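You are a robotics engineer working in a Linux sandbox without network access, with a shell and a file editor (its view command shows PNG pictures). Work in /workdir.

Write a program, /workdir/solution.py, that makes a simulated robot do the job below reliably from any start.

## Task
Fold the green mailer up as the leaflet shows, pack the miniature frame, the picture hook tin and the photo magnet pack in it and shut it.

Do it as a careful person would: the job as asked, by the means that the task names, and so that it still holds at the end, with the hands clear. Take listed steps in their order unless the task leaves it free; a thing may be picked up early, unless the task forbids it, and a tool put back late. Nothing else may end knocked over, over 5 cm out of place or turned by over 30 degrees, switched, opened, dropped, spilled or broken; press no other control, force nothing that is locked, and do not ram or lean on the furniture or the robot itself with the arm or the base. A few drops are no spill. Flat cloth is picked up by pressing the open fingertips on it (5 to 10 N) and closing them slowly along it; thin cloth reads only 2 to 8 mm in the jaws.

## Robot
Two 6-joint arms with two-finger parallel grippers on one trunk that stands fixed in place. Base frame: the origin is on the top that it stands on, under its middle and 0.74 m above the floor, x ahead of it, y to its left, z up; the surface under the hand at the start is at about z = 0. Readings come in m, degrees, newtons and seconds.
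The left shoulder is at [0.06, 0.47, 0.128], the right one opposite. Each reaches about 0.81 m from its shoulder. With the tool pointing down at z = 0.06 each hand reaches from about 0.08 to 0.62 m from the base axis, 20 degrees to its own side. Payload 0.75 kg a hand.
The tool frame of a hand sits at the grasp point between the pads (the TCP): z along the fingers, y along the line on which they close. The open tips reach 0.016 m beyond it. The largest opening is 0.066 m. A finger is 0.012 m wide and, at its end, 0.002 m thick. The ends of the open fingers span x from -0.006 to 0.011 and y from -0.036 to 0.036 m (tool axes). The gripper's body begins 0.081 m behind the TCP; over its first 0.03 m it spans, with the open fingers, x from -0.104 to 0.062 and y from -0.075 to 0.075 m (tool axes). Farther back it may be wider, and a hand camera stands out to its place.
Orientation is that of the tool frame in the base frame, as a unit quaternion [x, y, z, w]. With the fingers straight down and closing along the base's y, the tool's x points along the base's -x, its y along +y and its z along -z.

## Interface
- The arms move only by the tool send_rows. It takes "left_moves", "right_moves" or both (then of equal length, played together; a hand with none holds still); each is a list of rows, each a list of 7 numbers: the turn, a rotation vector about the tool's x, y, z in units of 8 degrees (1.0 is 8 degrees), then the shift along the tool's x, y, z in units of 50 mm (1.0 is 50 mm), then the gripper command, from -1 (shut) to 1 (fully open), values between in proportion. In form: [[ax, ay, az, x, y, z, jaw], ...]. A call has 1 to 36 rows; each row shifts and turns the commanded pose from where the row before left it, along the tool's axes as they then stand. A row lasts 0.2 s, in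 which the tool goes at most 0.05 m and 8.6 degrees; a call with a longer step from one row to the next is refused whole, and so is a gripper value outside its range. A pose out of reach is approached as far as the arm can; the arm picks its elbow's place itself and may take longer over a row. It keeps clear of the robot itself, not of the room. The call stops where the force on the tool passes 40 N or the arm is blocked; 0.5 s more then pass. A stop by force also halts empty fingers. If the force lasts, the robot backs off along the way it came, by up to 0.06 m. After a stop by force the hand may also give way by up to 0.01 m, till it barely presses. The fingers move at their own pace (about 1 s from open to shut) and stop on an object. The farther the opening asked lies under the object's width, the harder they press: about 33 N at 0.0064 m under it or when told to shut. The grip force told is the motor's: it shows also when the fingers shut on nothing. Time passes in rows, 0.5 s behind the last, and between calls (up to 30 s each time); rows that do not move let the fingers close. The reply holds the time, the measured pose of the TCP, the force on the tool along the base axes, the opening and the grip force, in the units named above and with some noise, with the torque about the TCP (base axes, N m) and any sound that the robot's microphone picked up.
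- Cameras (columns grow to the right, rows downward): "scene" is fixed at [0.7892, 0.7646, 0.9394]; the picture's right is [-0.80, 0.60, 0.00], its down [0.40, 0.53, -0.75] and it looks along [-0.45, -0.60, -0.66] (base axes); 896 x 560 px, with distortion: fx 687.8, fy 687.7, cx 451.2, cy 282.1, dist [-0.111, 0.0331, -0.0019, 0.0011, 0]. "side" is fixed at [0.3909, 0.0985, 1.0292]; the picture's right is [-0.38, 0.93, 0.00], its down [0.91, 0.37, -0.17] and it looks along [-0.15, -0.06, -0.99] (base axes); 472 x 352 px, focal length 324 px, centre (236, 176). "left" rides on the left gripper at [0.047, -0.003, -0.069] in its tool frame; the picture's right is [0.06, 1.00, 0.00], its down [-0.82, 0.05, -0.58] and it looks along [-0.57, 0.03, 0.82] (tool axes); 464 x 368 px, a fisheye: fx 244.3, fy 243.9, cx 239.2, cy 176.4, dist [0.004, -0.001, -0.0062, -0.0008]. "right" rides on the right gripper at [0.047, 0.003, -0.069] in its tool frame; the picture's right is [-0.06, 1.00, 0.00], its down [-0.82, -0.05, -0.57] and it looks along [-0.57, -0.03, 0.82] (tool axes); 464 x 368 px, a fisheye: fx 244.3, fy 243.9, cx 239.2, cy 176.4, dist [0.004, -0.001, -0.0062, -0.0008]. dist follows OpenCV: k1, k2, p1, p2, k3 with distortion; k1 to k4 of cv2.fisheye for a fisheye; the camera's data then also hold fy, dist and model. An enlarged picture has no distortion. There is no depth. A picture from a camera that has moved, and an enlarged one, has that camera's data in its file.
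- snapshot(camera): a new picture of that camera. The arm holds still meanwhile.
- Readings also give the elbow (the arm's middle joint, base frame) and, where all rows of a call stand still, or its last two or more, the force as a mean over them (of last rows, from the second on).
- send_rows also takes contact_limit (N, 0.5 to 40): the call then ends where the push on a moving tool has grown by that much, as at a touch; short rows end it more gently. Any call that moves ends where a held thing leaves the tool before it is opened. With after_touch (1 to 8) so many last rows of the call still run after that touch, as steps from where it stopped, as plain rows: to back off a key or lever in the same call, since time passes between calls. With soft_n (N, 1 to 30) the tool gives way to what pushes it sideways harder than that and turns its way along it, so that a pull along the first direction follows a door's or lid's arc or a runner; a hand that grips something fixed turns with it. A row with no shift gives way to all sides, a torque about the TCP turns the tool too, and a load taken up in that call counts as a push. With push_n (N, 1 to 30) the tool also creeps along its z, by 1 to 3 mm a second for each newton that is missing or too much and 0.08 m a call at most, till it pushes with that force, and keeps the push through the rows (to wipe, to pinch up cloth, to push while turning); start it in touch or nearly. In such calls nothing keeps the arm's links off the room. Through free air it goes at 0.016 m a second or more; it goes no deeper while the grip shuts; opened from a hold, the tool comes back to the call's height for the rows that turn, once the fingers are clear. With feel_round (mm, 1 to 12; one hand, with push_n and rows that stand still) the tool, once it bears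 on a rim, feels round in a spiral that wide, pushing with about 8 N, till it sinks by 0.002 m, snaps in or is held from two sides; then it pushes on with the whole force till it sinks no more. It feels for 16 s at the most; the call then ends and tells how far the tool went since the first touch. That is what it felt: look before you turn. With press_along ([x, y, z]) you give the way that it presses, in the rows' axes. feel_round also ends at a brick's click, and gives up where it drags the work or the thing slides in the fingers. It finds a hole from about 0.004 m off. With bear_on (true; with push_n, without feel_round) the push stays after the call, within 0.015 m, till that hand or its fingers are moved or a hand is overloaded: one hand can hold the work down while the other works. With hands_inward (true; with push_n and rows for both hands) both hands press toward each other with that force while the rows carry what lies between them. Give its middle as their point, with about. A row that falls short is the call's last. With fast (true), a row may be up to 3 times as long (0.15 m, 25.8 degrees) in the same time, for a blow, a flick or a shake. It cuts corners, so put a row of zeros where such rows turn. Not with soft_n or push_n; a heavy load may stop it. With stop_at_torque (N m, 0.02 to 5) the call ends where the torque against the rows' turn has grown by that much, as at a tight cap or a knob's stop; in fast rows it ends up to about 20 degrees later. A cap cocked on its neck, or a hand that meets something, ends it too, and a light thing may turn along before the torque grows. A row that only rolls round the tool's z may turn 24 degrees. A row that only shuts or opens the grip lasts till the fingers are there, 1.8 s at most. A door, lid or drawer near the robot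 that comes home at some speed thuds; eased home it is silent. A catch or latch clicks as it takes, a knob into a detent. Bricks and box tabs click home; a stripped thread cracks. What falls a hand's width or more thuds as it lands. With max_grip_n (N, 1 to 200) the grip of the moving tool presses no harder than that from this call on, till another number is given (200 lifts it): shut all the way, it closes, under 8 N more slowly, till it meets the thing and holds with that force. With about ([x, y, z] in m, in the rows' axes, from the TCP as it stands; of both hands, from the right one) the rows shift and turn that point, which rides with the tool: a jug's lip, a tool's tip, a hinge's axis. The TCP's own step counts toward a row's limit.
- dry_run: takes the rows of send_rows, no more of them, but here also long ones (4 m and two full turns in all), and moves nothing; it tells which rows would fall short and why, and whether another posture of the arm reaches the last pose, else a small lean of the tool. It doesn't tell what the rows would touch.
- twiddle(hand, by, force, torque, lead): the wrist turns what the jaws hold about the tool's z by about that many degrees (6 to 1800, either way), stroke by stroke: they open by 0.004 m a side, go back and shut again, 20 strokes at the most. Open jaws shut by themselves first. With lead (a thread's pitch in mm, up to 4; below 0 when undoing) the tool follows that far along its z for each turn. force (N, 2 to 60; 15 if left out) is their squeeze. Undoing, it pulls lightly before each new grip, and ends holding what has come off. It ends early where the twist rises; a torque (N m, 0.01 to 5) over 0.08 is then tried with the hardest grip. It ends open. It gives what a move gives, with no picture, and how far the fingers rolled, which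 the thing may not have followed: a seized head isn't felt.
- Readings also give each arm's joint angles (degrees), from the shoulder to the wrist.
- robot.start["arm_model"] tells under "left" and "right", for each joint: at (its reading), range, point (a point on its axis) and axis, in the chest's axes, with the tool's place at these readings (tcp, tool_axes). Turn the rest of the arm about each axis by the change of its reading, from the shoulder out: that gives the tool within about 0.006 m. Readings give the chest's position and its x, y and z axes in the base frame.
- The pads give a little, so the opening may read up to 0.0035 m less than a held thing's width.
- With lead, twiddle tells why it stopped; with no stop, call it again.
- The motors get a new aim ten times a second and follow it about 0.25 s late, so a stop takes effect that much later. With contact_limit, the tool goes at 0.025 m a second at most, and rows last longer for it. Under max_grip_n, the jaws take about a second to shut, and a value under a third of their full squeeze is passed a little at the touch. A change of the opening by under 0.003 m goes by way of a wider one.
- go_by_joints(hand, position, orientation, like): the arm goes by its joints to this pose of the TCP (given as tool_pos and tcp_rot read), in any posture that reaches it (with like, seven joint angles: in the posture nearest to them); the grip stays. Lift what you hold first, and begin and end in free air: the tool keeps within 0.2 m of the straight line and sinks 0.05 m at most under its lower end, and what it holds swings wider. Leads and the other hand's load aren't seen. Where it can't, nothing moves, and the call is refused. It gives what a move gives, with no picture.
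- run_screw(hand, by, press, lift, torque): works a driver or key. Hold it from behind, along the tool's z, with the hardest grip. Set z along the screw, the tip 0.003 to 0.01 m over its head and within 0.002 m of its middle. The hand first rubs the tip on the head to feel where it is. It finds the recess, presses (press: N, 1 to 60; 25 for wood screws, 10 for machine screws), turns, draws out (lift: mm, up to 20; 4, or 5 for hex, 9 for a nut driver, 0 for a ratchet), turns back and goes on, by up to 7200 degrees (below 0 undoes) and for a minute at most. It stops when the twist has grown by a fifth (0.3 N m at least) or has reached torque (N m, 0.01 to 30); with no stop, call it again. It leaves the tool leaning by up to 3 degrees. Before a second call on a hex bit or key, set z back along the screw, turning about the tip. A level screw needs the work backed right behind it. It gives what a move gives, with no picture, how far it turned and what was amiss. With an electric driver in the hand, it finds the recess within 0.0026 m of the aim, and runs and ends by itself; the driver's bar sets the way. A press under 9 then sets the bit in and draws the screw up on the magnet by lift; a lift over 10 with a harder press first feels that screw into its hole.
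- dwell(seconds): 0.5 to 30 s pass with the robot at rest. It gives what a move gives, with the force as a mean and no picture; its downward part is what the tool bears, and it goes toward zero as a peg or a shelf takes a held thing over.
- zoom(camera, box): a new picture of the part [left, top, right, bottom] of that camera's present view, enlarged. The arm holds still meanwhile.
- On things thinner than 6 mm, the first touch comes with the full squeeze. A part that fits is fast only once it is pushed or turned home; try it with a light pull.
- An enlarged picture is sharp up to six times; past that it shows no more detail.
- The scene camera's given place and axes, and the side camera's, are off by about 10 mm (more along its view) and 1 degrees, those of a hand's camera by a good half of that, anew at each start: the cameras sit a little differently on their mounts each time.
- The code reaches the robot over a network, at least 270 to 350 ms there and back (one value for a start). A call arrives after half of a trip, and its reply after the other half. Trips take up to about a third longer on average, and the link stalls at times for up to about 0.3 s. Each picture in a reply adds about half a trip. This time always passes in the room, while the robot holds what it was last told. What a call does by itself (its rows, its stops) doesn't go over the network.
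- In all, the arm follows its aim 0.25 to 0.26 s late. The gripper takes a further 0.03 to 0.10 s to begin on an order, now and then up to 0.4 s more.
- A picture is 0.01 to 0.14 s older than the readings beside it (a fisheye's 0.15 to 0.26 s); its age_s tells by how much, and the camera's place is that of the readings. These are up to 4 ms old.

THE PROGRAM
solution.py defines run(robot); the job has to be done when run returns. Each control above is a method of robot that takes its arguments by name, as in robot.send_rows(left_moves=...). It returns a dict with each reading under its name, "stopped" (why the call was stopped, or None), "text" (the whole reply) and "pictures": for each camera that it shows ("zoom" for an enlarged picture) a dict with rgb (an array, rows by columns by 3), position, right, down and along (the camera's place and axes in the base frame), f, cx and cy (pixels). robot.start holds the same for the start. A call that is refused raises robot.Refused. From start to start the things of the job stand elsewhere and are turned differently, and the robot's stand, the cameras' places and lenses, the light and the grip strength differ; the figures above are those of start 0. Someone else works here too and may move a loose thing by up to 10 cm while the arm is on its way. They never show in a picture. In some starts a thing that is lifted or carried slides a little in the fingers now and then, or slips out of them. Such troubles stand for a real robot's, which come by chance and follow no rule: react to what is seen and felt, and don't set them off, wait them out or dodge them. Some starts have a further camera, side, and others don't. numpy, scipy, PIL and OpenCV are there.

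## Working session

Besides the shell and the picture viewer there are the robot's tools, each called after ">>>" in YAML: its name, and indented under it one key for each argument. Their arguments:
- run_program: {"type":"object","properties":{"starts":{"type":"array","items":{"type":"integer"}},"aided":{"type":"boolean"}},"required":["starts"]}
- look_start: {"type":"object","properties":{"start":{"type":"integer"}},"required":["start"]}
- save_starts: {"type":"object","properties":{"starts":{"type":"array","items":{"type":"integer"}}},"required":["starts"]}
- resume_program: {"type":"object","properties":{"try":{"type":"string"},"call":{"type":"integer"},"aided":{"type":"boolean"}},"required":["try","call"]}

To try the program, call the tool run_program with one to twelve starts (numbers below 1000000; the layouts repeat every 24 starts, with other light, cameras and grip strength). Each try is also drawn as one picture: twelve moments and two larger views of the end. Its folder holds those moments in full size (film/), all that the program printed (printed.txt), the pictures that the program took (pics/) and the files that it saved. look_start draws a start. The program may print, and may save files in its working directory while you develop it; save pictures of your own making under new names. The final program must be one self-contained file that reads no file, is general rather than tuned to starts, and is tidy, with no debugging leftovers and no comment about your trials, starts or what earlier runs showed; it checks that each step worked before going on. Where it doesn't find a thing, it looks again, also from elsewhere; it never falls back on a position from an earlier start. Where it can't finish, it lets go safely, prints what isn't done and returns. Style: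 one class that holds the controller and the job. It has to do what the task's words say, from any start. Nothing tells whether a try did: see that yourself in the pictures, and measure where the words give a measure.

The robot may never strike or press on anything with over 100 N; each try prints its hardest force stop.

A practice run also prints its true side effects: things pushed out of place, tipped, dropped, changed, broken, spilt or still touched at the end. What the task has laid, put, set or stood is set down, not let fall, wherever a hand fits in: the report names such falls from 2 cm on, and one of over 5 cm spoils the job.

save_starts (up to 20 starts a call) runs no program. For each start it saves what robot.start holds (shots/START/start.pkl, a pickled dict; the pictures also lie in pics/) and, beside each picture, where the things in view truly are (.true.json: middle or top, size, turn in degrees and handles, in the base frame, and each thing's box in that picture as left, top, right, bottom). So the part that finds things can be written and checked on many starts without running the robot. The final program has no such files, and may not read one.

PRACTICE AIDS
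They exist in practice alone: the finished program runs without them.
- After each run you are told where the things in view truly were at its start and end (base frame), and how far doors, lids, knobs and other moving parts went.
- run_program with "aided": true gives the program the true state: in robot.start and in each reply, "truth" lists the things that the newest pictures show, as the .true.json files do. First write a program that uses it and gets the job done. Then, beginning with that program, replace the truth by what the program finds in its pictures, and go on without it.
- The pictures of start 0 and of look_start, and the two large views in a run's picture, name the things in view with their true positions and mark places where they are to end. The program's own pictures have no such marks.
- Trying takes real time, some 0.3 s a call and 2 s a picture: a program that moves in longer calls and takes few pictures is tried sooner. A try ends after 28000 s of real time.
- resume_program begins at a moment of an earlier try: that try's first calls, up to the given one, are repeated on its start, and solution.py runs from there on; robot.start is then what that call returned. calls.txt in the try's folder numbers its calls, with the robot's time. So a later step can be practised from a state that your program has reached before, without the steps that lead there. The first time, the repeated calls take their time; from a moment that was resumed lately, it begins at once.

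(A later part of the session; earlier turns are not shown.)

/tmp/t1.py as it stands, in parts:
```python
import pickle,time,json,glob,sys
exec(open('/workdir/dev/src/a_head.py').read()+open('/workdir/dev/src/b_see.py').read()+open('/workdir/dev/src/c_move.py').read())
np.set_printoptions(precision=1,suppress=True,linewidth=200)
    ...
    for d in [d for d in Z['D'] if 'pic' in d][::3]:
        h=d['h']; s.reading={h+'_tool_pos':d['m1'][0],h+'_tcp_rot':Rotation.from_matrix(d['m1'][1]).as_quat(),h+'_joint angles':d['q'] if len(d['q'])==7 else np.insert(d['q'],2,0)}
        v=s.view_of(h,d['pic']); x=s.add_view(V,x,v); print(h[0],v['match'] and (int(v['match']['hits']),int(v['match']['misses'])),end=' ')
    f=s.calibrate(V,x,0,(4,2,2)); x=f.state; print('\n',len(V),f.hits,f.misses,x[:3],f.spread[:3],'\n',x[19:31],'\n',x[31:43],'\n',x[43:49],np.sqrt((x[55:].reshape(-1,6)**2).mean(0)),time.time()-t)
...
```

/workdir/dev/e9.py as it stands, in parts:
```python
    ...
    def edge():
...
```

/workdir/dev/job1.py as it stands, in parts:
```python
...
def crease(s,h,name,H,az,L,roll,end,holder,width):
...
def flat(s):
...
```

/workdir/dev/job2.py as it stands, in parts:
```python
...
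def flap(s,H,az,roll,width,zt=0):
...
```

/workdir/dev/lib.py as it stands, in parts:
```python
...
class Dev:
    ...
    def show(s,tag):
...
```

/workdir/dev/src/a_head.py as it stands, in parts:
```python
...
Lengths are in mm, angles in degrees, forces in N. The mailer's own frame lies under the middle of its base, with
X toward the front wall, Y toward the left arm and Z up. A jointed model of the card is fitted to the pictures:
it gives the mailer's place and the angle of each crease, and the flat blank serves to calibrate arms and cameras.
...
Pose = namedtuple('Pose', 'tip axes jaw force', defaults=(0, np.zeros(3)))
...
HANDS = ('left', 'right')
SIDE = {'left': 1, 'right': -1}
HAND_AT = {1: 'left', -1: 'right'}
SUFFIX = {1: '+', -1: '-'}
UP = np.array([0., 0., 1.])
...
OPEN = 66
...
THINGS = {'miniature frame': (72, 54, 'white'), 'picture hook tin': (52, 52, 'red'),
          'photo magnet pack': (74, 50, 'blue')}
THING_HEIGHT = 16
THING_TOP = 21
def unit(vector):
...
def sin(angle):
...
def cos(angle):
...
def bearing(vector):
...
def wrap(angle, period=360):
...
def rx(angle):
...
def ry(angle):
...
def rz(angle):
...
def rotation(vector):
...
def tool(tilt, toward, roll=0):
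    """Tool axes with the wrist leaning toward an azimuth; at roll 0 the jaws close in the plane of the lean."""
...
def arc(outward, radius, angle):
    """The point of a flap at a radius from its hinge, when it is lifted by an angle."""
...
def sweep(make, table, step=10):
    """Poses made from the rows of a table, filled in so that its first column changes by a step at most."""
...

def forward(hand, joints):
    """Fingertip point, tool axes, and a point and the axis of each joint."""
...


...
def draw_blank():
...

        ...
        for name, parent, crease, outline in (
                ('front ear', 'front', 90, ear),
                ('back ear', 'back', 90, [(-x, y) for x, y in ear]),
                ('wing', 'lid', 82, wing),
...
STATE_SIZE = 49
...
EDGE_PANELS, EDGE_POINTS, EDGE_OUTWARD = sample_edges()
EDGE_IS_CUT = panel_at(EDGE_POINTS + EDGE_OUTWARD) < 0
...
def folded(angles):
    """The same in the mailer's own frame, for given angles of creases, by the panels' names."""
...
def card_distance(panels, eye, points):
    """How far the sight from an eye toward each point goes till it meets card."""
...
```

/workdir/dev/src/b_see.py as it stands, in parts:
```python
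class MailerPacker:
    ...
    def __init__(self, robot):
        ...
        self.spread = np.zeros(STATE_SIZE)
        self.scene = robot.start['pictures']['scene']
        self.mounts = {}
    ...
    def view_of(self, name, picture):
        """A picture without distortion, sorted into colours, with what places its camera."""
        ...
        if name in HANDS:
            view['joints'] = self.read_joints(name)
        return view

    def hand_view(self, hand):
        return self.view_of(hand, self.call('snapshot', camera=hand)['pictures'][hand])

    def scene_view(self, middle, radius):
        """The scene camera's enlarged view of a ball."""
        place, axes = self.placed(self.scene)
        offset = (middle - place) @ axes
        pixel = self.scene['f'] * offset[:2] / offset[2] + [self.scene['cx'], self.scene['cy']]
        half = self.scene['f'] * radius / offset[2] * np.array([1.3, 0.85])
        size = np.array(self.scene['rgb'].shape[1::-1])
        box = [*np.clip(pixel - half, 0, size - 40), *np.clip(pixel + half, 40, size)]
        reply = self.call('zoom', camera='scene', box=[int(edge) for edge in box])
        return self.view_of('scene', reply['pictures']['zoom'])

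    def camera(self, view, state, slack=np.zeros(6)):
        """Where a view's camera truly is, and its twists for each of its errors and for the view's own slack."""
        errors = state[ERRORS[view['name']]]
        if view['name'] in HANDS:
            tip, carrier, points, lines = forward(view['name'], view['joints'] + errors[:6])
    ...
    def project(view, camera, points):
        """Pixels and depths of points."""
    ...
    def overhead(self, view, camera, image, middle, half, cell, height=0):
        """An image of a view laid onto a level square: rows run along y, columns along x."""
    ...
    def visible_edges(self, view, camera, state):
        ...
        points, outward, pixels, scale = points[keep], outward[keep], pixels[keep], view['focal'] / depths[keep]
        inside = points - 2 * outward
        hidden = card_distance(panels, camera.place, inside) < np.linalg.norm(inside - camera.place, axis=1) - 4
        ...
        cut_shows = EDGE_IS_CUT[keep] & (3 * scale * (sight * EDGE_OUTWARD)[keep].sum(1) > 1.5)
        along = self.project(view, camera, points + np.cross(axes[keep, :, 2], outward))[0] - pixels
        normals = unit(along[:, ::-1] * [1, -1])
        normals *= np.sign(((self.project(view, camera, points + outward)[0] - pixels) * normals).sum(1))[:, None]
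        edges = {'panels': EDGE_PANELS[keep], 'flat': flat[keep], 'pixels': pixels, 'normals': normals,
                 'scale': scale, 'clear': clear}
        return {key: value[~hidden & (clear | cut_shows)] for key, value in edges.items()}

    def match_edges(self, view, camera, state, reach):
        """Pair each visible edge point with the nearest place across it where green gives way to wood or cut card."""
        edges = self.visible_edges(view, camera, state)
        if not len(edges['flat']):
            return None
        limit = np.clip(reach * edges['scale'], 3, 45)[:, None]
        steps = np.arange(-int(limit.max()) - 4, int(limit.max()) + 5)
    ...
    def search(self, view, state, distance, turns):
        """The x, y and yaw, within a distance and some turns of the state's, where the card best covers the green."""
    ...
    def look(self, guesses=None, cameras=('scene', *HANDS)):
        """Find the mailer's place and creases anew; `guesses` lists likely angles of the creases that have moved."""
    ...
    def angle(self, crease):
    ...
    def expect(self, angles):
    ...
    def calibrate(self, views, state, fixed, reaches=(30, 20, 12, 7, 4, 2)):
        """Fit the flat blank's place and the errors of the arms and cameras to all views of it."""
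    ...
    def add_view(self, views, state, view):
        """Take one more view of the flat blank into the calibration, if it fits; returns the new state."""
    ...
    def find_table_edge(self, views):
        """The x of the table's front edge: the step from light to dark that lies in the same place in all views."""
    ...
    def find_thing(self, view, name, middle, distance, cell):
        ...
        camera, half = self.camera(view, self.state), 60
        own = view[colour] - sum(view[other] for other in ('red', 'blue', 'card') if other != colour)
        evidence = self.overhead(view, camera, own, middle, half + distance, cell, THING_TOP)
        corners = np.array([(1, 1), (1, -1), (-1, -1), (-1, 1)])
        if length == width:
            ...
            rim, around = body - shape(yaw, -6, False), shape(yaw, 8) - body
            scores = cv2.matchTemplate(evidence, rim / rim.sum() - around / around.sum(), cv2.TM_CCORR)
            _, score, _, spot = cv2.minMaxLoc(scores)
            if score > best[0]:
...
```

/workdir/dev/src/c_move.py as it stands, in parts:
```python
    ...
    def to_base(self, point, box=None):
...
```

View /tmp/a.jpg

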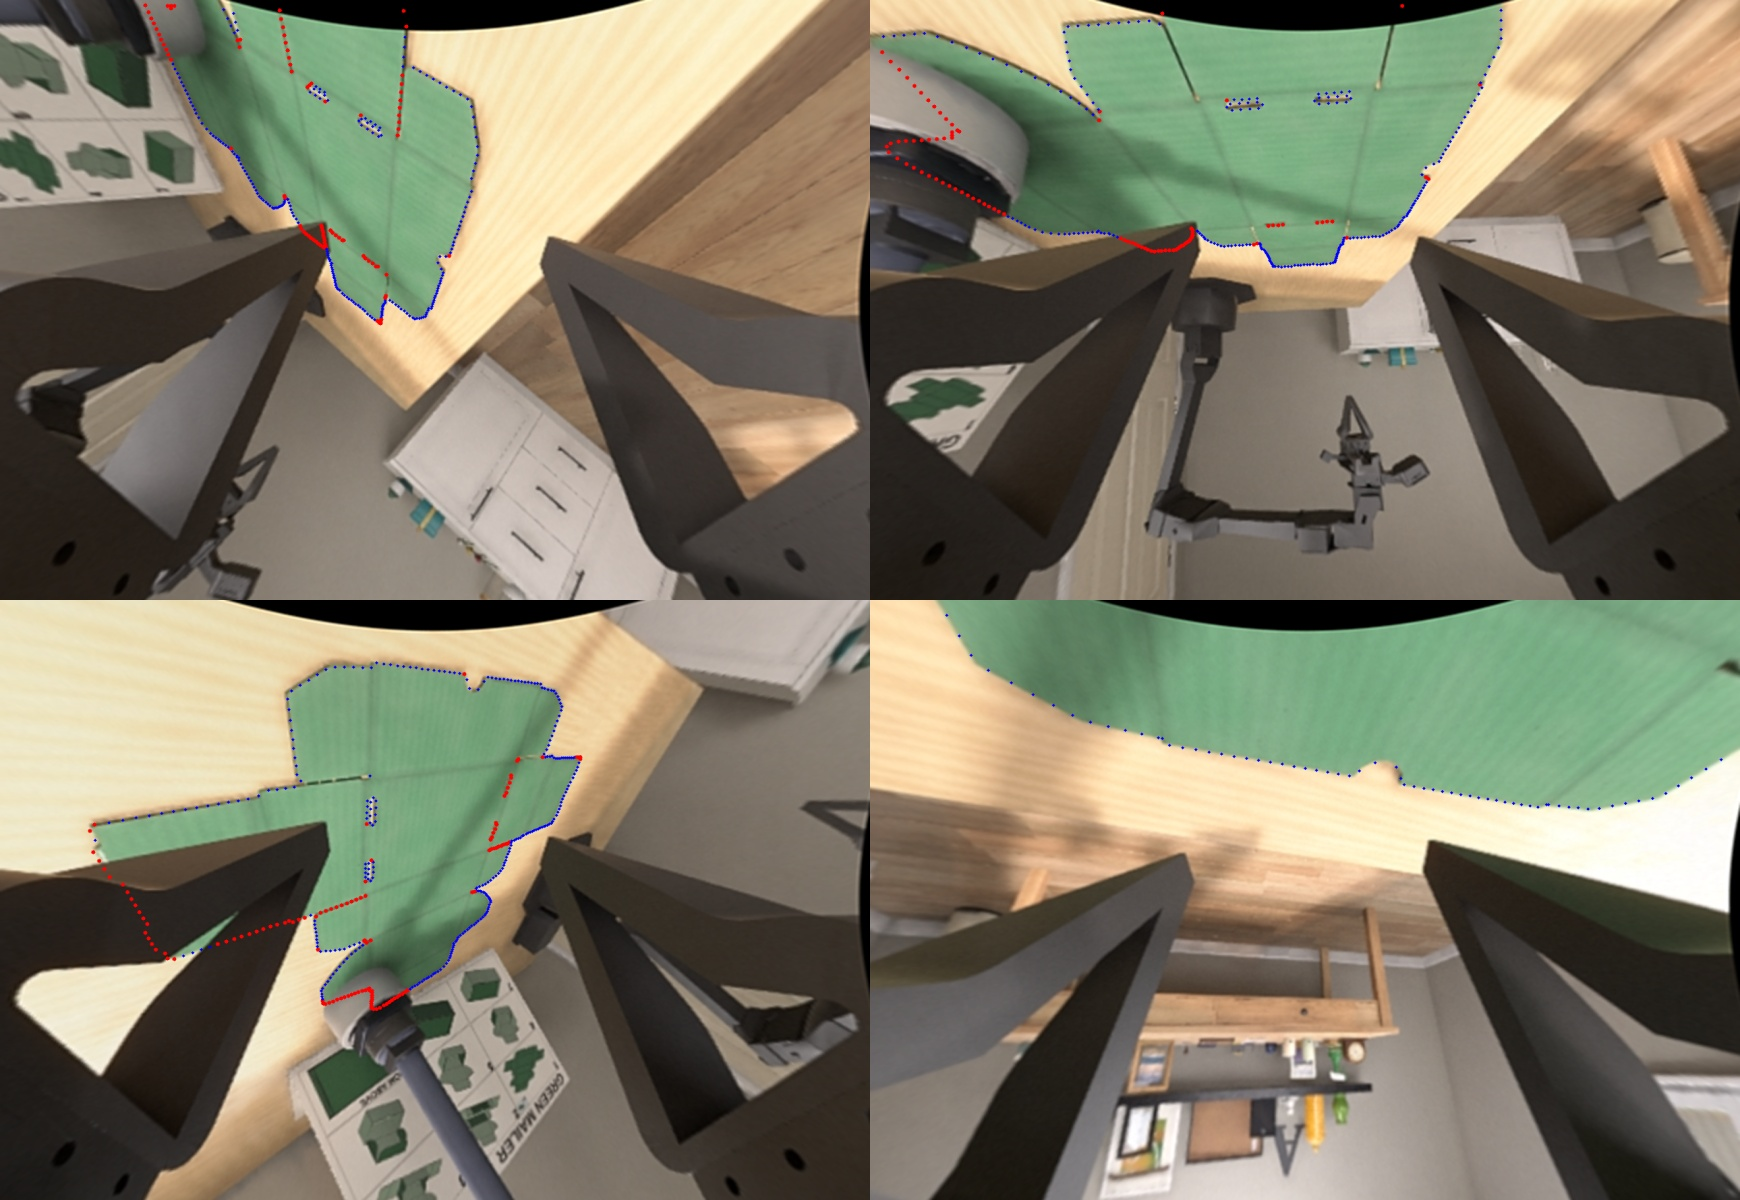

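```bash
cd /workdir/dev/src && python3 - <<'E'
import re
s=open('b_see.py').read()
s=s.replace("""            view['joints'] = self.read_joints(name)
        return view
""","""            view['joints'] = self.read_joints(name)
        self.mask_robot(view)
        return view

    def mask_robot(self, view):
        \"\"\"The robot mirrors the table's colour here and there, so nothing counts as wood where it stands.\"\"\"
        camera = self.camera(view, self.state)
        parts = [block((-50, 50), (-50, 50), (0, 80))]
        for hand in HANDS:
            tip, axes, points, _ = forward(hand, self.joints(hand))
            gap = self.opening(hand) / 2
            finger = np.vstack([block((-9, 9), (gap - 4, gap + 6), (3, 3)),
                                block((-30, 30), (gap, gap + 30), (-65, -65))])
            parts += [part @ axes.T + tip for part in (finger, finger * [1, -1, 1], *HAND_BODY)]
            parts.append(np.vstack([point + block(*[(-28, 28)] * 3) for point in points[2:4]]))
        for part in parts:
            pixels, depths = self.project(view, camera, part)
            if depths.min() > 5:
                for colour in ('wood', 'white'):
                    cv2.fillConvexPoly(view[colour], cv2.convexHull(np.int32(pixels)), 0)
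""")
old=s[s.index("        inside = points - 2 * outward"):s.index("    def match_edges")]
new='''        along = self.project(view, camera, points + np.cross(axes[keep, :, 2], outward))[0] - pixels
        normals = unit(along[:, ::-1] * [1, -1])
        across = ((self.project(view, camera, points + outward)[0] - pixels) * normals).sum(1)[:, None]
        inside, outside = points - 2 * outward, points + outward * np.maximum(3, 3 / (abs(across) + 0.01))
        hidden = card_distance(panels, camera.place, inside) < np.linalg.norm(inside - camera.place, axis=1) - 4
        clear = np.isinf(card_distance(panels, camera.place, outside))
        cut_shows = EDGE_IS_CUT[keep] & (3 * scale * (sight * EDGE_OUTWARD)[keep].sum(1) > 1.5)
        spaced = keep % np.ceil(0.6 / (np.linalg.norm(along, axis=1) + 0.01)) == 0
        edges = {'panels': EDGE_PANELS[keep], 'flat': flat[keep], 'pixels': pixels, 'scale': scale, 'clear': clear,
                 'normals': normals * np.sign(across)}
        return {key: value[spaced & ~hidden & (clear | cut_shows)] for key, value in edges.items()}

'''
s=s.replace(old,new)
s=s.replace("""        own = view[colour] - sum(view[other] for other in ('red', 'blue', 'card') if other != colour)
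        evidence = self.overhead(view, camera, own, middle, half + distance, cell, THING_TOP)
""","""        foreign = sum(view[other] for other in ('red', 'blue', 'card') if other != colour)
        own, foreign = (self.overhead(view, camera, image, middle, half + distance, cell, THING_TOP)
                        for image in (view[colour], foreign))
""")
s=s.replace("""            scores = cv2.matchTemplate(evidence, rim / rim.sum() - around / around.sum(), cv2.TM_CCORR)
""","""            scores = (cv2.matchTemplate(own, rim / rim.sum() - around / around.sum(), cv2.TM_CCORR)
                      - cv2.matchTemplate(foreign, body / body.sum(), cv2.TM_CCORR))
""")
open('b_see.py','w').write(s)
s=open('a_head.py').read()
s=s.replace('''def forward(hand, joints):''','''def block(*ranges):
    return np.array(np.meshgrid(*ranges), float).reshape(3, -1).T


# The rail, the motor and the bracket of a hand, from its fingertips.
HAND_BODY = (block((-30, 30), (-78, 78), (-114, -65)), block((-35, 35), (-35, 35), (-215, -110)),
             block((-120, -30), (-27, 27), (-158, -110)))


def forward(hand, joints):''')
open('a_head.py','w').write(s)
E
cat > d_job.py <<'E'
    # Getting to know the scene

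    def survey(self):
        """Find the blank, calibrate arms and cameras on it, and measure where the table ends."""
        self.park(*HANDS)
        whole = self.view_of('scene', self.call('snapshot', camera='scene')['pictures']['scene'])
        self.state[:3] = 230, 0, 0
        self.state[:3] = self.search(whole, self.state, 240, np.arange(-180, 180, 5))
        middle = self.to_base((-70, 0, 0))
        views = []
        state = self.add_view(views, self.state, self.scene_view(middle, 400))
        for hand in HANDS:
            side = SIDE[hand]
            for x, y, z, tilt, toward, roll in TOUR:
                tip = np.array([x, side * y + state[1] / 2 + 10 + 35 * side, z])
                self.go({hand: Pose(tip, tool(tilt, side * toward, roll if side > 0 else 180 - roll), OPEN)})
                self.call('dwell', seconds=0.5)
                state = self.add_view(views, state, self.hand_view(hand))
                self.state = state[:STATE_SIZE].copy()
                self.anchor(hand)
            self.rise(hand, 170)
            self.park(hand)
        state = self.add_view(views, state, self.scene_view(middle, 400))
        names = [view['name'] for view in views]
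        if names.count('scene') < 2 or min(map(names.count, HANDS)) < 6:
            raise RuntimeError('the blank was not seen well enough')
        self.state = self.calibrate(views, state, 0, (4, 2, 2)).state[:STATE_SIZE]
        self.table_edge = self.find_table_edge(views)
        for hand in HANDS:
            self.anchor(hand)

    def slide(self, goal, spots=None, height=120):
        """Slide the mailer to an x, y and yaw under two fingertips."""
        self.look()
        yaw = self.state[2]
        spots = spots or {'left': ((10, 82), tool(20, 95 - yaw)), 'right': ((0, -110), tool(10, -95 - yaw, 180))}

        def above(z):
            return {hand: self.pose((*spot, z), axes) for hand, (spot, axes) in spots.items()}

        self.go(above(height))
        self.look()
        self.fly(above(16))
        self.land(above(4), 8)
        for attempt in range(6):
            self.look()
            box = self.state[:3].copy()
            if (abs(goal - box) < [8, 8, 3.5]).all():
                break
            stages = np.linspace(box, box + (goal - box) * [1.05, 1.05, 1.25], int(abs(goal - box)[2] / 10) + 2)
            paths = {}
            for hand in spots:
                tips = [self.to_base(self.to_mailer(self.goal[hand].tip), stage) for stage in stages]
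                paths[hand] = [Pose(end, self.goal[hand].axes, 0, 1.2 * unit(end - start) - 8 * UP)
                               for start, end in zip(tips, tips[1:])]
            self.move(paths, speed=90)
            self.state[:3] = goal
        self.fly({hand: [Pose(self.here(hand).tip + z * UP, self.goal[hand].axes) for z in (4, 30, height)]
                  for hand in spots})
        self.look()
        if (abs(goal - self.state[:3]) > [20, 20, 8]).any():
            raise RuntimeError('the mailer did not slide into place')

    # Lifting flat flaps

    def flap_edge(self, hinge, azimuth, width):
        """Poses of the outer fingertip of the open hand: `x` beyond a flat flap's edge, pushing in and down."""
        outward = rz(azimuth)[:, 0]

        def at(x, z, tilt, push=0, press=0):
            return self.pose([*hinge, 0] + (width + x) * outward + z * UP, tool(tilt, azimuth), OPEN, 1,
                             -push * outward - press * UP)
        return at

    def prise(self, hand, crease, hinge, azimuth, width, lift=None):
        """Get a fingertip under the edge of a flat flap and lift it. Returns the table's height as felt.

        A first push and lift leaves the edge a little off the table; a second, more slanted push goes under it.
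        """
        at, outward = self.flap_edge(hinge, azimuth, width), rz(azimuth)[:, 0]
        lift = lift or [(*arc((1, 0, 0), width - less, angle)[::2], tilt, push) for angle, less, tilt, push in
                        ((13, 0, 20, 4), (28, 2, 23, 3), (42, 7, 26, 2.5), (60, 14, 27, 2))]
        guesses = {crease: (60, 45, 0)} if 'outer' not in crease else {crease: (36, 20, 0)}
        press, table = 0, 2

        def fingertip():
            here = self.here(hand)
            point = self.to_mailer(here.tip + here.axes[:, 1] * OPEN / 2) - [*hinge, 0]
            return point @ outward - width, point[2]

        def push_in(tilt, push):
            nonlocal press, table
            self.move({hand: [at(5, 18, tilt), at(4, 10, tilt)]})
            self.land({hand: at(4, table - 1, tilt)}, 3)
            start, table = fingertip()
            self.move({hand: [at(x, table, tilt, force, press) for x, force in
                              ((start, 0), (0, 2), (0, push), (0, push))]}, speed=20, steady=True)
            end, height = fingertip()
            if height > table + 1.6:
                press += 3
            elif end > 3 and start - end < 3:
                press -= 3
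                self.move({hand: [at(0, table, tilt, push, press)] * 2}, steady=True)

        self.fly({hand: [at(10, 110, 10), at(10, 30, 10)]})
        for attempt in range(6):
            self.look({crease: (0, 15, 30)} if attempt else None)
            if self.angle(crease) > 12 and 'outer' not in crease:
                raise RuntimeError('a flap stayed half way up')
            push_in(8, 5)
            self.move({hand: at(0, table + 16, 8)}, speed=100, steady=True)
            push_in(20, 4.5)
            self.move({hand: [at(x - width, table + z, tilt, push) for x, z, tilt, push in lift]}, speed=100,
                      steady=True)
            if 'outer' in crease:
                self.expect({crease.replace('outer', 'top'): 17, crease.replace('outer', 'inner'): 17})
            self.look(guesses)
            if self.angle(crease) > 0.5 * guesses[crease][0]:
                return table
            self.fly({hand: at(8, 35, 10)})
        raise RuntimeError(f'the {crease} flap did not come up')

    def scoop(self, hand, crease, hinge, azimuth, width):
        """Lift a flap from below where it juts out over the table's edge."""
        at = self.flap_edge(hinge, azimuth, width)
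        self.fly({hand: at(14, 60, 20)})
        self.look()
        self.move({hand: at(12, -10, 22)})
        self.move({hand: [at(-3, -10, 22, 2), at(-4, -10, 22, 3)]}, speed=40, hold=1)
        self.move({hand: [at(*arc((1, 0, 0), width - less, angle)[::2] - [width, 0], tilt, push)
                          for angle, less, tilt, push in
                          ((4, 5, 22, 3), (15, 6, 22, 3), (28, 7, 23, 3), (42, 10, 26, 2.5), (60, 14, 27, 2))]},
                  speed=80)
        self.look({crease: (60, 45, 0)})
        if self.angle(crease) < 30:
            raise RuntimeError(f'the {crease} flap did not come up')
        return 0

    def behind_flap(self, hinge, azimuth, length, table=0):
        """Poses of the outer fingertip behind a lifted flap; `firm` allows for the spring of its crease."""
        outward = rz(azimuth)[:, 0]

        def at(angle, radius, tilt, jaw, firm=0):
            point = [*hinge, 1.5 + table] + arc(outward, radius, angle) + arc(outward, -2, angle + 90)
            force = arc(outward, firm * (0.42 * angle + 7) * length * 0.0135 / radius, angle + 90)
            return self.pose(point, tool(tilt, azimuth), jaw, 1, force)
        return at

    def crease_front(self):
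        """Bend the front wall up once while the blank is flat, so that a finger can get behind it later."""
        overhang = self.table_edge < 405
        self.slide(np.array([305 if overhang else min(295, self.table_edge - 155), -135, 4]))
        if self.angle('front') < 12:
            holding = tool(35, 82)
            self.go({'left': self.pose((-15, 20, 110), holding), 'right': self.pose((135, -45, 110), tool(10, 0), OPEN)})
            self.press_down('left', (-15, 15), holding, over=30)
            table = (self.scoop if overhang else self.prise)('right', 'front', (56.5, -45), 0, 71)
            at = self.behind_flap((56.5, -45), 0, 183, table)
            self.move({'right': sweep(at, [(70, 56, 25, 60, 1), (98, 56, 25, 50, 1), (40, 56, 25, 50, 0)], 15)
                       + [at(40, 85, 20, 50)]}, speed=120)
            self.expect({'front': 50})
            self.rise('right', 110)
            self.rise('left', 110)
            self.look({'front': (50, 35)})

    def crease_back_ear(self):
        """Bend one ear of the back wall half way up, as a handle for that wall."""
        if abs(self.state[0] - 305) > 18:
            self.slide(np.array([305, -135, 4]))
        holding = tool(24, -20, -90)
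        self.go({'left': self.pose((-60, 160, 130), tool(15, 90), OPEN), 'right': self.pose((-85, -20, 130), holding)})
        self.press_down('right', (-95, -20), holding)
        table = self.prise('left', 'back ear+', (-97, 90), 90, 53.8)
        at = self.behind_flap((-97, 90), 90, 66, table)
        self.move({'left': sweep(at, [(60, 40, 27, 66, 1), (88, 40, 25, 60, 1), (35, 40, 25, 60, 0)], 15)
                   + [at(35, 70, 25, 60)]})
        self.expect({'back ear+': 46})
        self.rise('left', 110)
        self.rise('right', 110)
        self.look({'back ear+': (46, 30)})

    # The front and back walls

    @staticmethod
    def wall_force(angle, radius, way):
        """The force that bends a wall this far; past 130 degrees its ears bear on the card and have to give."""
        torque = 2.5 * (0.42 * angle + 7) + np.interp(angle, [130, 140, 150, 165], [0, 250, 750, 1100])
        return arc((way, 0, 0), torque / radius, 90 + min(angle + 22, 180))

    def creep(self, hand, at, angle, height):
        """Lean on an overfolded wall till the fingertip has sunk to a height; only so will it stay upright."""
        for _ in range(10):
            force = self.call('dwell', seconds=2)[hand + '_force'][2]
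            if self.low_fingertip(hand) <= height:
                break
            if force < 24:
                angle += min(4, (27 - force) / 2.5)
                self.move({hand: at(angle)}, speed=40)

    def low_fingertip(self, hand):
        here = self.here(hand)
        return here.tip[2] - abs(here.axes[2, 1]) * here.jaw / 2

    def raise_back(self):
        """Turn the back wall up by its ear, and press it well past upright with the other hand."""
        holding = tool(12, -90, -90)
        self.go({'left': self.pose((-60, 300, 220), tool(25, 65), 30), 'right': self.pose((10, -200, 110), holding)})
        self.swing_wrist('left', self.pose((-60, 280, 200), tool(30, 60, 180), 30), True)
        self.press_down('right', (10 if self.table_edge > 350 else -5, -190), holding, 6)
        self.look()
        box = None

        def on_ear(wall, ear, twist=0, press=0, lead=0, jaw=0, back_off=0):
            axes, origin = folded({'back': wall, 'back ear+': ear})['back ear+']
            grip = ry(lead) @ axes @ rz(twist) @ tool(90, 90, 180)
            point = axes @ [-56.5 - np.interp(wall, [45, 128], [48, 43]), 106, 1.5] + origin
            return self.pose(point - back_off * grip[:, 2], grip, jaw, 0, -press * UP, box)

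        ear = self.angle('back ear+')
        self.fly({'left': [on_ear(0, ear + 2, -12, jaw=36, back_off=gap) for gap in (100, 50)]})
        self.look()
        self.move({'left': [on_ear(0, 48, -12, jaw=30, back_off=25), on_ear(0, 52, -12, jaw=16)]}, speed=80)
        self.move({'left': on_ear(0, 52, -12)}, hold=3)
        box = self.state[:3].copy()
        turn = [(0, 52, -12, 0, 0), (45, 35, 8, 1.5, 14), (88, 5, 22, 2, 10), (128, -20, 22, 4, 5), (150, -38, 17, 3, 0)]
        self.move({'left': sweep(on_ear, turn[:4])}, speed=70)
        self.look({'back': (122, 110, 0), 'lid': (0, 12), 'back ear+': (-15, 40)})
        if self.angle('back') < 95:
            raise RuntimeError('the back wall did not come up')
        roll = self.state[2] - 152

        def on_wall(angle, firm=1, gap=3):
            point = [-56.5, 10, 1.5] + arc((-1, 0, 0), 62, angle) + arc((-1, 0, 0), -gap, angle + 90)
            return self.pose(point, tool(25, -132, roll), force=firm * self.wall_force(angle, 62, -1))

        self.fly({'right': [self.shifted('right', 30 * UP), self.pose((-10, -230, 70), holding),
                            self.pose((-70, -200, 80), tool(15, -132, roll)),
                            self.pose((-55, 10, 80), tool(25, -132, roll)), on_wall(128, 0, 15)]})
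        further = sweep(on_ear, turn[3:], 5)
        self.move({'left': further, 'right': [on_wall(a) for a in np.linspace(128, 152, len(further))]}, speed=40)
        self.move({'left': on_ear(158, -45, 17, jaw=18)._replace(axes=further[-1].axes), 'right': on_wall(153)},
                  speed=40, hold=2)
        self.creep('right', on_wall, 153, 26)
        self.move({'left': [on_ear(150, -38, 17, jaw=18)] + [on_ear(150, -38, 17)] * 4, 'right': on_wall(152, 0.5)},
                  speed=50)
        self.move({'left': [on_ear(140, -34, 18, 2)] + [on_ear(128, -28, 22, 3)] * 3,
                   'right': [on_wall(143, 0.2), on_wall(128, 0, 15), self.pose((-60, -60, 90), tool(25, -132, roll)),
                             self.pose((-60, -220, 110), tool(10, -120, -120))]}, speed=120)
        self.move({'left': sweep(on_ear, [(128, -28, 22, 3), (95, -25, 22, 0)], 15)}, speed=100)
        self.move({'left': [on_ear(95, -25, 22, jaw=30)] * 4 + [on_ear(95, -25, 22, jaw=30, back_off=70)]}, speed=100)
        self.expect({'back': 90, 'back ear+': -25, 'back ear-': -30})
        self.move({'left': self.pose((-60, 290, 190), tool(40, 70, 180)),
                   'right': self.pose((60, -200, 130), tool(10, -45, -45))})
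        self.swing_wrist('left', self.pose((-20, 280, 200), tool(25, 90)), False)
        self.look({'back': (90, 80, 100), 'lid': (0, 10, -10), 'back ear+': (-25,), 'back ear-': (-30,)})

    def raise_front(self):
        """Push the front wall over from behind, well past upright."""
        holding = tool(35, 82)
        self.slide(np.array([277, -118, 0]), {'left': ((-20, 122), holding), 'right': ((-20, -122), tool(35, -82, 180))})
        self.go({'right': self.pose((130, -60, 120), tool(10, 0), 60)})
        self.fly({'right': self.pose((130, 20, 100), tool(10, 0), 60)})
        self.press_down('left', (-28, 120), holding, over=40)
        self.look()
        behind = self.behind_flap((56.5, 30), 0, 183)

        def at(angle, radius=60, tilt=24, jaw=34, firm=1):
            force = rz(self.state[2]) @ self.wall_force(angle, radius, 1)
            return behind(angle, radius, tilt, jaw)._replace(force=firm * force)

        turn = [(30, 58, 15, 60, 0), (60, 56, 20, 60, 1), (90, 56, 24, 50, 1), (120, 58, 24, 40, 1),
                (135, 58, 24, 36, 1), (147, 60, 24, 34, 1)]
        self.move({'right': [at(30, 90, 12, 60, 0)] + sweep(at, turn[:4])}, speed=100)
        self.move({'right': sweep(at, turn[3:])}, speed=50)
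        self.creep('right', at, 147, 28)
        self.move({'right': sweep(at, [(152, 60, 24, 34, 0.5), (140, 56, 24, 36, 0.2), (85, 55, 24, 50, 0),
                                       (70, 55, 24, 50, 0), (70, 90, 12, 50, 0)], 15)})
        self.expect({'front': 88, 'front ear+': -30, 'front ear-': -30})
        self.rise('right', 120)
        self.rise('left', 130)
        self.look({'front': (88, 76, 100, 50), 'front ear+': (-30,), 'front ear-': (-30,)})

    # The sides

    def fold_ear(self, side, way):
        """Fold in an ear of the front (way 1) or back (way -1) wall: sweep it round, then squeeze it to the wall."""
        hand, wall = HAND_AT[side], 'front' if way > 0 else 'back'
        ear = f'{wall} ear{SUFFIX[side]}'
        self.look()
        lean = np.tan(np.radians(90 - self.angle(wall)))

        def at(inward, outward, z, jaw=OPEN, firm=0, leaning=1):
            axes = tool(55 if way > 0 else np.interp(z, [30, 44], [66, 73]), 90 * side, 90)
            point = (way * (56.5 - inward + leaning * lean * z), side * (90 + outward), z)
            return self.pose(point, axes, jaw, way * side, firm * unit([-way * outward, -side * inward, 0]))

        self.fly({hand: [at(30, 130, 100), at(12, 90, 40), at(12, 60, 32)]})
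        self.move({hand: [at(12, 18, 30), at(36, 25, 30), at(50, 33, 30, 52), at(58, 35, 30, 40)]}, speed=80)
        self.fly({hand: [at(45, 45, 30), at(40, 72, 34), at(-28, 72, 34)]})
        self.move({hand: [at(-28, 35, 30), at(-5, 35, 30), at(10, 32, 30, firm=0.3), at(24, 24, 30, firm=0.6),
                          at(33, 12, 32, firm=0.8), at(37, -2, 36, firm=1), at(36, -16, 41, firm=1),
                          at(32, -27, 44, firm=1)]}, speed=80)
        self.move({hand: [at(20, -27, 44, 40, 0, 0.6), at(8, -27, 44, 16, 0, 0.3), at(5, -27, 44, 4, 0, 0)]},
                  speed=40, hold=2)
        self.move({hand: [at(23, -27, 44, 20, 0, 0), *(at(43, y, 44, 40, 0, 0) for y in (-27, -27, -3, 45)),
                          at(43, 90, 60, OPEN, 0, 0)]}, speed=100)
        self.look({ear: (90, 70, 45, 10)})

    def fold_ears(self, side):
        hand, other = HAND_AT[side], HAND_AT[-side]
        if not self.holder:
            holding = tool(25, -65 * side, 90 + 90 * side)
            self.go({other: self.pose((10, -60 * side, 140), holding)})
            self.press_down(other, (5, -25 * side), holding, over=60)
        self.swing_wrist(hand, self.pose((70, 200 * side, 150), tool(55, 90 * side, 90), OPEN), True)
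        self.fold_ear(side, 1)
        self.fold_ear(side, -1)
        self.move({hand: self.pose((0, 230 * side, 170), tool(40, 90 * side, 90), OPEN)})
        self.swing_wrist(hand, self.pose((0, 230 * side, 150), tool(10, 90 * side, 90 - 90 * side), OPEN), False)

    @staticmethod
    def side_point(angle, along, share=0.51, most=90):
        """Y and Z of a point along a side's inner wall when that points an angle above the outward level."""
        outer = min(most, share * angle)
        parts = ((71.1, outer), (6.9, (outer + angle) / 2), (along, angle))
        return [93.2, 1.5] + sum(length * np.array([cos(slope), sin(slope)]) for length, slope in parts)

    def roll_side(self, side):
        """Raise a side, roll its inner wall down over the ears, and press its tabs into the slots."""
        hand, sign = HAND_AT[side], SUFFIX[side]

        def at(y, z, tilt, jaw=OPEN, finger=1, press=0):
            return self.pose((14, side * y, z), tool(tilt, 90 * side, 90 - 90 * side), jaw, finger * side, -press * UP)

        def over(angle, along, tilt):
            return at(*self.side_point(angle, along, 0.7, 84) + [3 * sin(angle), -3 * cos(angle)], tilt, finger=-1)

        if side > 0:
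            self.prise(hand, 'outer+', (8, 93.2), 90, 149.3,
                       [(*self.side_point(angle, along) - [93.2, 0], tilt, push) for angle, along, tilt, push in
                        ((12, 71, 20, 4), (26, 69, 23, 3), (45, 63, 26, 2), (70, 56, 27, 1))])
        else:
            self.look()
            self.fly({hand: [at(252, 110, 20), at(252, 30, 30), at(252, 9, 30)]})
            holder = other, held = self.holder
            tipping, pivot = rotation(10 * side * rz(self.state[2])[:, 0]), self.to_base((0, -95 * side, 0))
            tipped = Pose(pivot + tipping @ (held.tip - pivot), tipping @ held.axes, 0, -2 * UP)
            self.move({other: tipped}, spin=12, steady=True)
            self.move({hand: at(232, 9, 30)}, speed=60)
            self.move({hand: [at(*self.side_point(angle, 64), 30) for angle in (14, 26)], other: [tipped, held]},
                      speed=80, spin=12, steady=True)
            self.holder = holder
            self.move({hand: [at(*self.side_point(45, 60), 27), at(*self.side_point(70, 56), 27)]}, speed=100)
        self.move({hand: [at(*self.side_point(angle, 50), 27) for angle in range(85, 135, 15)]}, speed=100)
        self.fly({hand: [at(*self.side_point(100, 50), 27), at(*self.side_point(70, 50), 27), at(200, 130, 27),
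                         at(225, 140, 27, finger=-1)]})
        self.look({'outer' + sign: (35, 20, 0), 'top' + sign: (12,), 'inner' + sign: (12,)})
        self.move({hand: [at(220, 80, 30, finger=-1)] + [over(angle, 56, 30) for angle in range(45, 140, 15)]}, speed=100)
        self.move({hand: [over(150, 56, 28), over(165, 55, 25), over(180, 54, 22)]}, speed=50)
        self.move({hand: [over(195, 54, 19), over(210, 54, 16)]}, speed=40)
        self.insist(hand, [at(97, z, tilt, jaw, press=2) for z, tilt, jaw in
                           ((28, 12, 52), (20, 10, 44), (17, 8, 36), (17, 6, 30))], speed=30)
        self.move({hand: at(97, 17, 4, 26, press=1)})
        heard = self.insist(hand, [at(90, 17, 2, 0)], hold=6)
        for jaw, z, press in ((7, 11, 10), (8, 8, 10), (9, 5, 10), (10, 5, 12)):
            if 'click' in heard:
                break
            heard = self.move({hand: at(90, z, 2, jaw, 0, press)}, hold=5)[1]
        if 'click' not in heard:
            raise RuntimeError('the tabs of a side did not click home')
        z = self.here(hand).tip[2]
        self.move({hand: at(90, z, -3, 9, 0, 3)}, steady=True)
        self.insist(hand, [at(90, z, -3, 0, 0, 3)], hold=2, steady=True)
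        self.expect({'outer' + sign: 90, 'top' + sign: 81, 'inner' + sign: 99, 'front ear' + sign: 90,
                     'back ear' + sign: 90})
        self.let_go()
        self.hold_on(hand, 3)

    def let_go(self):
        """Take the holding hand off the mailer, to its own side."""
        if self.holder:
            hand = self.holder[0]
            point = self.to_mailer(self.goal[hand].tip)
            jaw = 26 if point[2] > 20 or abs(point[1]) > 70 else 0
            axes = rz(-self.state[2]) @ self.goal[hand].axes
            self.move({hand: self.shifted(hand, 0 * UP, jaw)}, hold=2, steady=True)
            self.fly({hand: [self.shifted(hand, (110 - point[2]) * UP),
                             self.pose((max(30, point[0] + 20), 220 * SIDE[hand], 150), axes, jaw)]})

    def carry(self):
        """Draw the box by its finished side to where the right arm has room for the other side."""
        self.look()
        box, here = self.state[:3].copy(), self.here('left')
        goal = np.array([min(280, self.table_edge - 65), 5, 0])
        self.move({'left': [Pose(self.to_base(self.to_mailer(here.tip), stage), rz(stage[2] - box[2]) @ here.axes, 0,
                                 -3 * UP) for stage in np.linspace(box, goal, 4)[1:]]}, speed=100)
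        self.state[:3] = goal
        self.hold_on('left', 7)

    # Packing

    def grasp_axes(self, name, place):
        """The fingers straddle a thing's width, with the wrist leaning away from the shoulder."""
        away = bearing(place[:2] - [60, 470])
        length, width, _ = THINGS[name]
        return tool(12, away + (wrap(place[2] - away, 180) if length > width else 0), -90)

    def locate(self, name):
        """Bring the left hand over a thing and return its place, looking from elsewhere if it isn't seen."""
        middle = np.array([190., 340, 0])
        place = self.find_thing(self.scene_view(middle, 330), name, middle, 270, 2)
        for lookout in (*LOOKOUTS, None):
            for _ in range(3):
                if place is None:
                    break
                self.go({'left': Pose(np.r_[place[:2], 110], self.grasp_axes(name, place), OPEN)})
                over, place = place, self.find_thing(self.hand_view('left'), name, place, 110, 1)
                if place is not None and np.linalg.norm((place - over)[:2]) < 15:
                    return place
            if lookout:
                self.go({'left': Pose(np.array(lookout[:3]), tool(10, lookout[3], -90), OPEN)})
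                place = self.find_thing(self.hand_view('left'), name, middle, 270, 2)
        raise RuntimeError(f'the {name} was not found')

    def pack(self, name):
        """Set a thing down in the middle of the box, on those that are already there."""
        self.let_go()
        self.park('right')
        place = self.locate(name)
        axes, upright = self.grasp_axes(name, place), tool(12, 0, -90)

        def at(x, y, z, jaw=0):
            return self.pose((x, y, z), upright, jaw)

        def check_hold():
            if self.opening('left') < THINGS[name][1] - 8:
                raise RuntimeError(f'the {name} is not in the fingers')

        self.fly({'left': Pose(np.r_[place[:2], 40], axes, OPEN)})
        self.move({'left': Pose(np.r_[place[:2], 10], axes, OPEN)}, speed=80)
        self.move({'left': Pose(np.r_[place[:2], 10], axes, 0)}, hold=2)
        self.fly({'left': Pose(np.r_[place[:2], 105], axes, 0)})
        check_hold()
        self.go({'left': at(20, 140, 105)})
        self.look()
        check_hold()
        self.fly({'left': [at(15, 0, 100), at(-6, 0, 85)]})
        height = 7 + THING_HEIGHT * list(THINGS).index(name)
        self.move({'left': at(-7, 0, height + 9)}, speed=120)
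        self.move({'left': at(-7, 0, height)}, speed=40, hold=1)
        self.move({'left': at(-7, 0, height, OPEN)}, hold=1)
        self.fly({'left': [at(-5, 0, 90, OPEN), at(20, 0, 125, OPEN), at(30, 150, 130, OPEN)]})

    # The lid

    def clamp_front(self, hand):
        """Hold the box by its front wall."""
        side = SIDE[hand]

        def at(z, jaw):
            return self.pose((56.5, 45 * side, z), tool(0, 0, 90 - 90 * side), jaw)

        self.let_go()
        self.go({hand: at(125, 24)})
        self.look()
        self.fly({hand: at(90, 24)})
        self.move({hand: at(38, 24)}, speed=100)
        self.insist(hand, [at(38, 0)], hold=3, steady=True)
        self.move({hand: at(38, 0)._replace(force=-6 * UP)}, steady=True)
        self.hold_on(hand, 6)

    def crease_tuck(self):
        """Pinch the flap at the lid's end and turn it over."""
        self.fly({'left': self.pose((30, 230, 170), tool(10, 90), 40)})
        self.clamp_front('right')
        self.look({'lid': (0, 10)})
        lid = self.angle('back') + self.angle('lid') - 90

        def at(angle, lead=0, jaw=0, y=58):
            axes, origin = folded({'back': 90, 'lid': lid, 'tuck': angle})['tuck']
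            return self.pose(axes @ [-256, y, 1.5] + origin, ry(lead) @ axes @ tool(90, 90, 180), jaw)

        self.go({'left': self.pose((0, 200, 200), tool(30, 90), 40)})
        self.swing_wrist('left', at(0, 0, 40, 130), True)
        self.fly({'left': at(0, 0, 40, 100)})
        self.move({'left': at(0, 0, 40)}, speed=100)
        self.insist('left', [at(0)], hold=3)
        self.move({'left': sweep(at, [(0, 0), (60, 8), (114, 22)])})
        self.move({'left': sweep(at, [(114, 22), (60, 0)])})
        self.move({'left': at(60, 0, 40)}, hold=1)
        self.fly({'left': at(60, 0, 40, 170)})
        self.look({'tuck': (55, 40, 70, 0), 'lid': (self.angle('lid'),)})

    def fold_wing(self, side):
        """Fold in a wing of the lid, as the ears were."""
        hand = HAND_AT[side]
        if side < 0:
            self.clamp_front('left')
        self.look()
        lean = np.tan(np.radians(self.angle('back') + self.angle('lid') - 90))

        def at(inward, outward, jaw=OPEN, leaning=1):
            point = (inward - 56.5 + 58 * leaning * lean, side * (82 + outward), 130)
            return self.pose(point, tool(73, 90 * side, 90), jaw, -side)

        if self.aimed[hand][4] > 0:
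            self.go({hand: self.pose((0, 200 * side, 170), tool(30, 90 * side, 90 - 90 * side), OPEN)})
            self.swing_wrist(hand, at(30, 130), True)
        else:
            self.go({hand: at(30, 130)})
        self.fly({hand: [at(30, 90), at(30, 60)]})
        self.move({hand: [at(30, 35), at(60, 40), at(72, 42, 52), at(76, 42, 44)]}, speed=80)
        self.fly({hand: [at(60, 55), at(50, 85), at(-20, 85)]})
        self.move({hand: [at(*spot) for spot in ((-20, 42), (5, 42), (22, 38), (36, 28), (43, 13), (44, -3), (39, -18),
                                                 (32, -30))]}, speed=80)
        self.move({hand: [at(20, -30, 40, 0.6), at(8, -30, 16, 0.3), at(4, -30, 4, 0)]}, speed=40, hold=2)
        self.move({hand: [at(23, -30, 24, 0), at(45, -30, 50, 0), *(at(45, y, 54, 0) for y in (-30, -3, 55)),
                          at(45, 110, OPEN, 0)]}, speed=100)
        self.swing_wrist(hand, self.pose((30, 230 * side, 170), tool(10, 90 * side, 90 - 90 * side), OPEN), False)
        self.look({'wing' + SUFFIX[side]: (90, 70, 45, 10), 'lid': (self.angle('lid'),)})

    def astride(self, lid, tuck):
        """The open hand across the ridge of lid and flap: one fingertip behind the lid, one before the flap."""
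        def way(angle):
            return np.array([sin(angle), 0, cos(angle)])

        ridge = [-56.5, -15, 72.3] + 108.7 * way(lid)
        front = ridge + 48 * way(lid + tuck) - 1.5 * way(lid + tuck + 90)
        down_lid = min(45, np.sqrt((48 * cos(tuck)) ** 2 + 63 ** 2 - 48 ** 2) - 48 * cos(tuck))
        span = front - (ridge - down_lid * way(lid) - 1.5 * way(lid + 90))
        across, width = way(max(80, bearing(span[::-2]))), np.linalg.norm(span)
        fingers = rotation(20 * across) @ np.cross([0, 1, 0], across)
        return self.pose(front - width / 2 * across, np.c_[np.cross(fingers, across), -across, fingers], min(OPEN, width))

    def shut(self):
        """Bring the lid down with its flap bent in, so that it goes inside the front wall, and press it home."""
        self.let_go()
        backing = tool(55, 135)
        self.go({'left': self.pose((-100, 150, 110), backing)})
        self.look()
        self.fly({'left': [self.pose((-90, 10, 62), backing), self.pose((-72, -5, 58), backing)]})
        self.move({'left': self.pose((-58, -10, 58), backing)}, speed=40)
        self.look({'lid': (self.angle('lid'),), 'tuck': (self.angle('tuck'),)})
        start = (self.angle('back') + self.angle('lid') - 90, self.angle('tuck'))
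        first = self.astride(*start)
        self.go({'right': Pose(first.tip - 60 * first.axes[:, 2], first.axes, OPEN)})
        self.fly({'right': Pose(first.tip - 20 * first.axes[:, 2], first.axes, OPEN)})
        self.move({'right': sweep(self.astride, [start, (25, 70), (40, 82), (46, 95), (48, 108), (50, 116)], 3)[1:]},
                  speed=50, spin=20)
        trail = np.clip(self.goal['right'].tip - self.here('right').tip, -8, 8) * 0.7
        self.move({'right': [pose._replace(tip=pose.tip + trail) for pose in
                             sweep(self.astride, [(50, 116), (57, 116), (62, 112)], 3)]}, speed=50, spin=20)

        def on_lid(lid, tilt, press=0):
            return self.pose([-56.5, -15, 72.3] + ry(lid) @ [-1.5, 0, 64], ry(tilt) @ rx(20) @ tool(0, 0, 180), OPEN, 1,
                             -press * UP)

        self.move({'right': [on_lid(64, 15), on_lid(70, 5), on_lid(78, 0), on_lid(86, 0), on_lid(92, 0, 3)]},
                  speed=50, spin=20, hold=2)
        self.expect({'lid': 90, 'tuck': 90})
        self.fly({'right': [self.shifted('right', 60 * UP), self.shifted('right', (0, -150, 90))],
                  'left': [self.shifted('left', (-20, 20, 10)), self.shifted('left', (-30, 150, 70))]})
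        self.park(*HANDS)
        self.look({'lid': (90, 70, 50), 'tuck': (90, 60)})
        if self.angle('lid') < 82:
            raise RuntimeError('the lid did not stay shut')

    # The whole job

    def steps(self):
        return [('finding the mailer', self.survey),
                ('creasing the front wall', self.crease_front),
                ('creasing an ear', self.crease_back_ear),
                ('the back wall', self.raise_back),
                ('the front wall', self.raise_front),
                ('the left ears', lambda: self.fold_ears(1)),
                ('the left side', lambda: self.roll_side(1)),
                ('moving the box', self.carry),
                ('the right ears', lambda: self.fold_ears(-1)),
                ('the right side', lambda: self.roll_side(-1)),
                *((f'packing the {name}', lambda name=name: self.pack(name)) for name in THINGS),
                ('the lid\'s flap', self.crease_tuck),
                ('the left wing', lambda: self.fold_wing(1)),
                ('the right wing', lambda: self.fold_wing(-1)),
                ('shutting the lid', self.shut)]


# Fingertip x, y, z and tool tilt, azimuth and roll from which the left hand looks at the blank to calibrate.
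TOUR = ((310, 60, 190, 5, 0, 0), (260, 70, 110, 60, 150, -90), (260, 120, 80, 30, 180, 180), (230, -10, 70, 30, 120, 30),
        (320, 30, 70, 15, 30, 90), (330, 140, 90, 60, 30, -30), (300, 30, 80, 60, 30, -120), (350, 40, 90, 60, 60, -150),
        (250, 30, 70, 45, 150, -60))
# Places and azimuths from which the left hand looks for a thing that the scene camera does not show.
LOOKOUTS = ((260, 330, 230, -35), (140, 240, 230, -70), (330, 430, 230, -10))
E
cd /workdir && python3 - <<'E'
import re
s=open('/tmp/t1.py').read()
s=s.replace("s.reading={h+","s.reading=dict(s.reading)|{h+'_gripper_width':.066,h+").replace("in (2,)","in (2,4,16)").replace("x=s.add_view(V,x,v); print(h[0]","x=s.add_view(V,x,v); s.state=x[:49].copy(); print(h[0]").replace("[::3]","[::2]")
open('/tmp/t1.py','w').write(s)
E
python3 /tmp/t1.py
```

```text
1198 473
[234. -56.   5.] [241. -77.   0.] 4.0 0.4353668689727783
l (111, 4) l (174, 6) l (124, 0) l (139, 4) l (140, 0) l (170, 0) l (204, 2) l (155, 4) l (114, 7) l (100, 2) l (70, 2) l (30, 0) l (166, 0) l (132, 2) r (144, 1) r (116, 0) r (73, 3) r (30, 2) r (99, 1) r (143, 0) r (58, 0) r (94, 2) r (125, 1) r (42, 1) r (66, 0) r (95, 1) r (128, 0) r (123, 0) 
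 29 3322 47 [245.6 -80.8   3.9] [0.9 0.7 0.1] 
 [-0.  -0.7  0.5  1.6 -3.  -0.1 -0.8 -1.8 -5.2 -0.8 -0.3  0. ] 
 [-0.8 -0.7  0.3  0.   0.1 -0.3 -1.8 -1.2  3.7 -0.1 -0.1 -0. ] 
 [ -9.7 -19.8 -17.9   0.2  -0.4  -0.6] [0.5 0.5 0.5 0.2 0.2 0.2] 7.68660306930542
edge 446.0 446.0 446.0
miniature frame [320. 478.   4.] [0.311, 0.467, 0.013] 1.0
picture hook tin [322. 386.   0.] [0.312, 0.382, 0.013] 1.0
photo magnet pack None [0.313, 0.297, 0.013] 1.0
[338. -60. -10.] [320. -36.   0.] -13.0 0.313154935836792
l (159, 0) l (131, 1) l (194, 2) l (199, 4) l (116, 7) l (185, 4) l (163, 3) l (154, 7) l (139, 5) l (176, 8) l (212, 1) l (137, 0) l (159, 0) l (174, 3) r (146, 0) r (103, 1) r (127, 8) r (83, 2) r (181, 6) r (102, 1) r (129, 13) r (122, 1) r (127, 6) r (122, 10) r (113, 0) r (112, 6) r (124, 0) r (113, 0) 
 29 4250 128 [314.8 -35.8 -12.9] [0.9 0.7 0.1] 
 [ 0.4 -0.3  0.4 -1.3  1.  -0.  10.8  1.3 -6.8 -0.3  0.1 -0. ] 
 [ -1.5  -1.    1.4   3.6   0.7  -2.9   8.1  -0.4 -12.    0.4   0.2  -0.2] 
 [ -8.9  20.2 -20.9  -0.3   0.8  -0.5] [0.4 0.5 0.8 0.1 0.1 0.1] 9.115781307220459
edge 434.0 506.0 434.0
miniature frame [  0. 314.  88.] [0.004, 0.314, 0.013] 87.0
picture hook tin [ 86. 312.   0.] [0.089, 0.31, 0.013] 87.0
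photo magnet pack [168. 308.  88.] [0.174, 0.306, 0.013] 87.0
[ 266. -100.  -25.] [246. -76.   0.] -23.0 0.3443474769592285
l (138, 13) l (181, 15) l (181, 6) l (141, 3) l (83, 1) l (128, 3) l (68, 6) l (118, 6) l (78, 1) l (146, 2) l (229, 3) l (177, 2) l (168, 7) l (105, 2) r (188, 2) r (133, 0) r (140, 1) r (103, 2) r (141, 1) r (124, 1) r (159, 2) r (185, 3) r (148, 1) r (127, 3) r (158, 3) r (159, 7) r (141, 0) r (160, 0) 
 29 4118 106 [243.7 -79.5 -23.1] [0.9 0.8 0.1] 
 [ 0.8 -0.2  0.  -0.9 -0.8  2.5 -4.1 -0.6 10.5  0.   0.8 -0.2] 
 [ 0.8 -0.1  0.3 -3.5  1.5 -1.2  3.  -1.8 -9.8 -0.4  0.4 -0.1] 
 [ 0.7 17.1  2.3  0.2  0.7 -0.2] [0.4 0.5 0.7 0.2 0.2 0.1] 7.35814905166626
edge 388.0 386.0 388.0
miniature frame [ 12. 304.  88.] [0.013, 0.308, 0.013] 88.0
picture hook tin [100. 304.   0.] [0.098, 0.305, 0.013] 88.0
photo magnet pack None [0.183, 0.301, 0.013] 88.0
```

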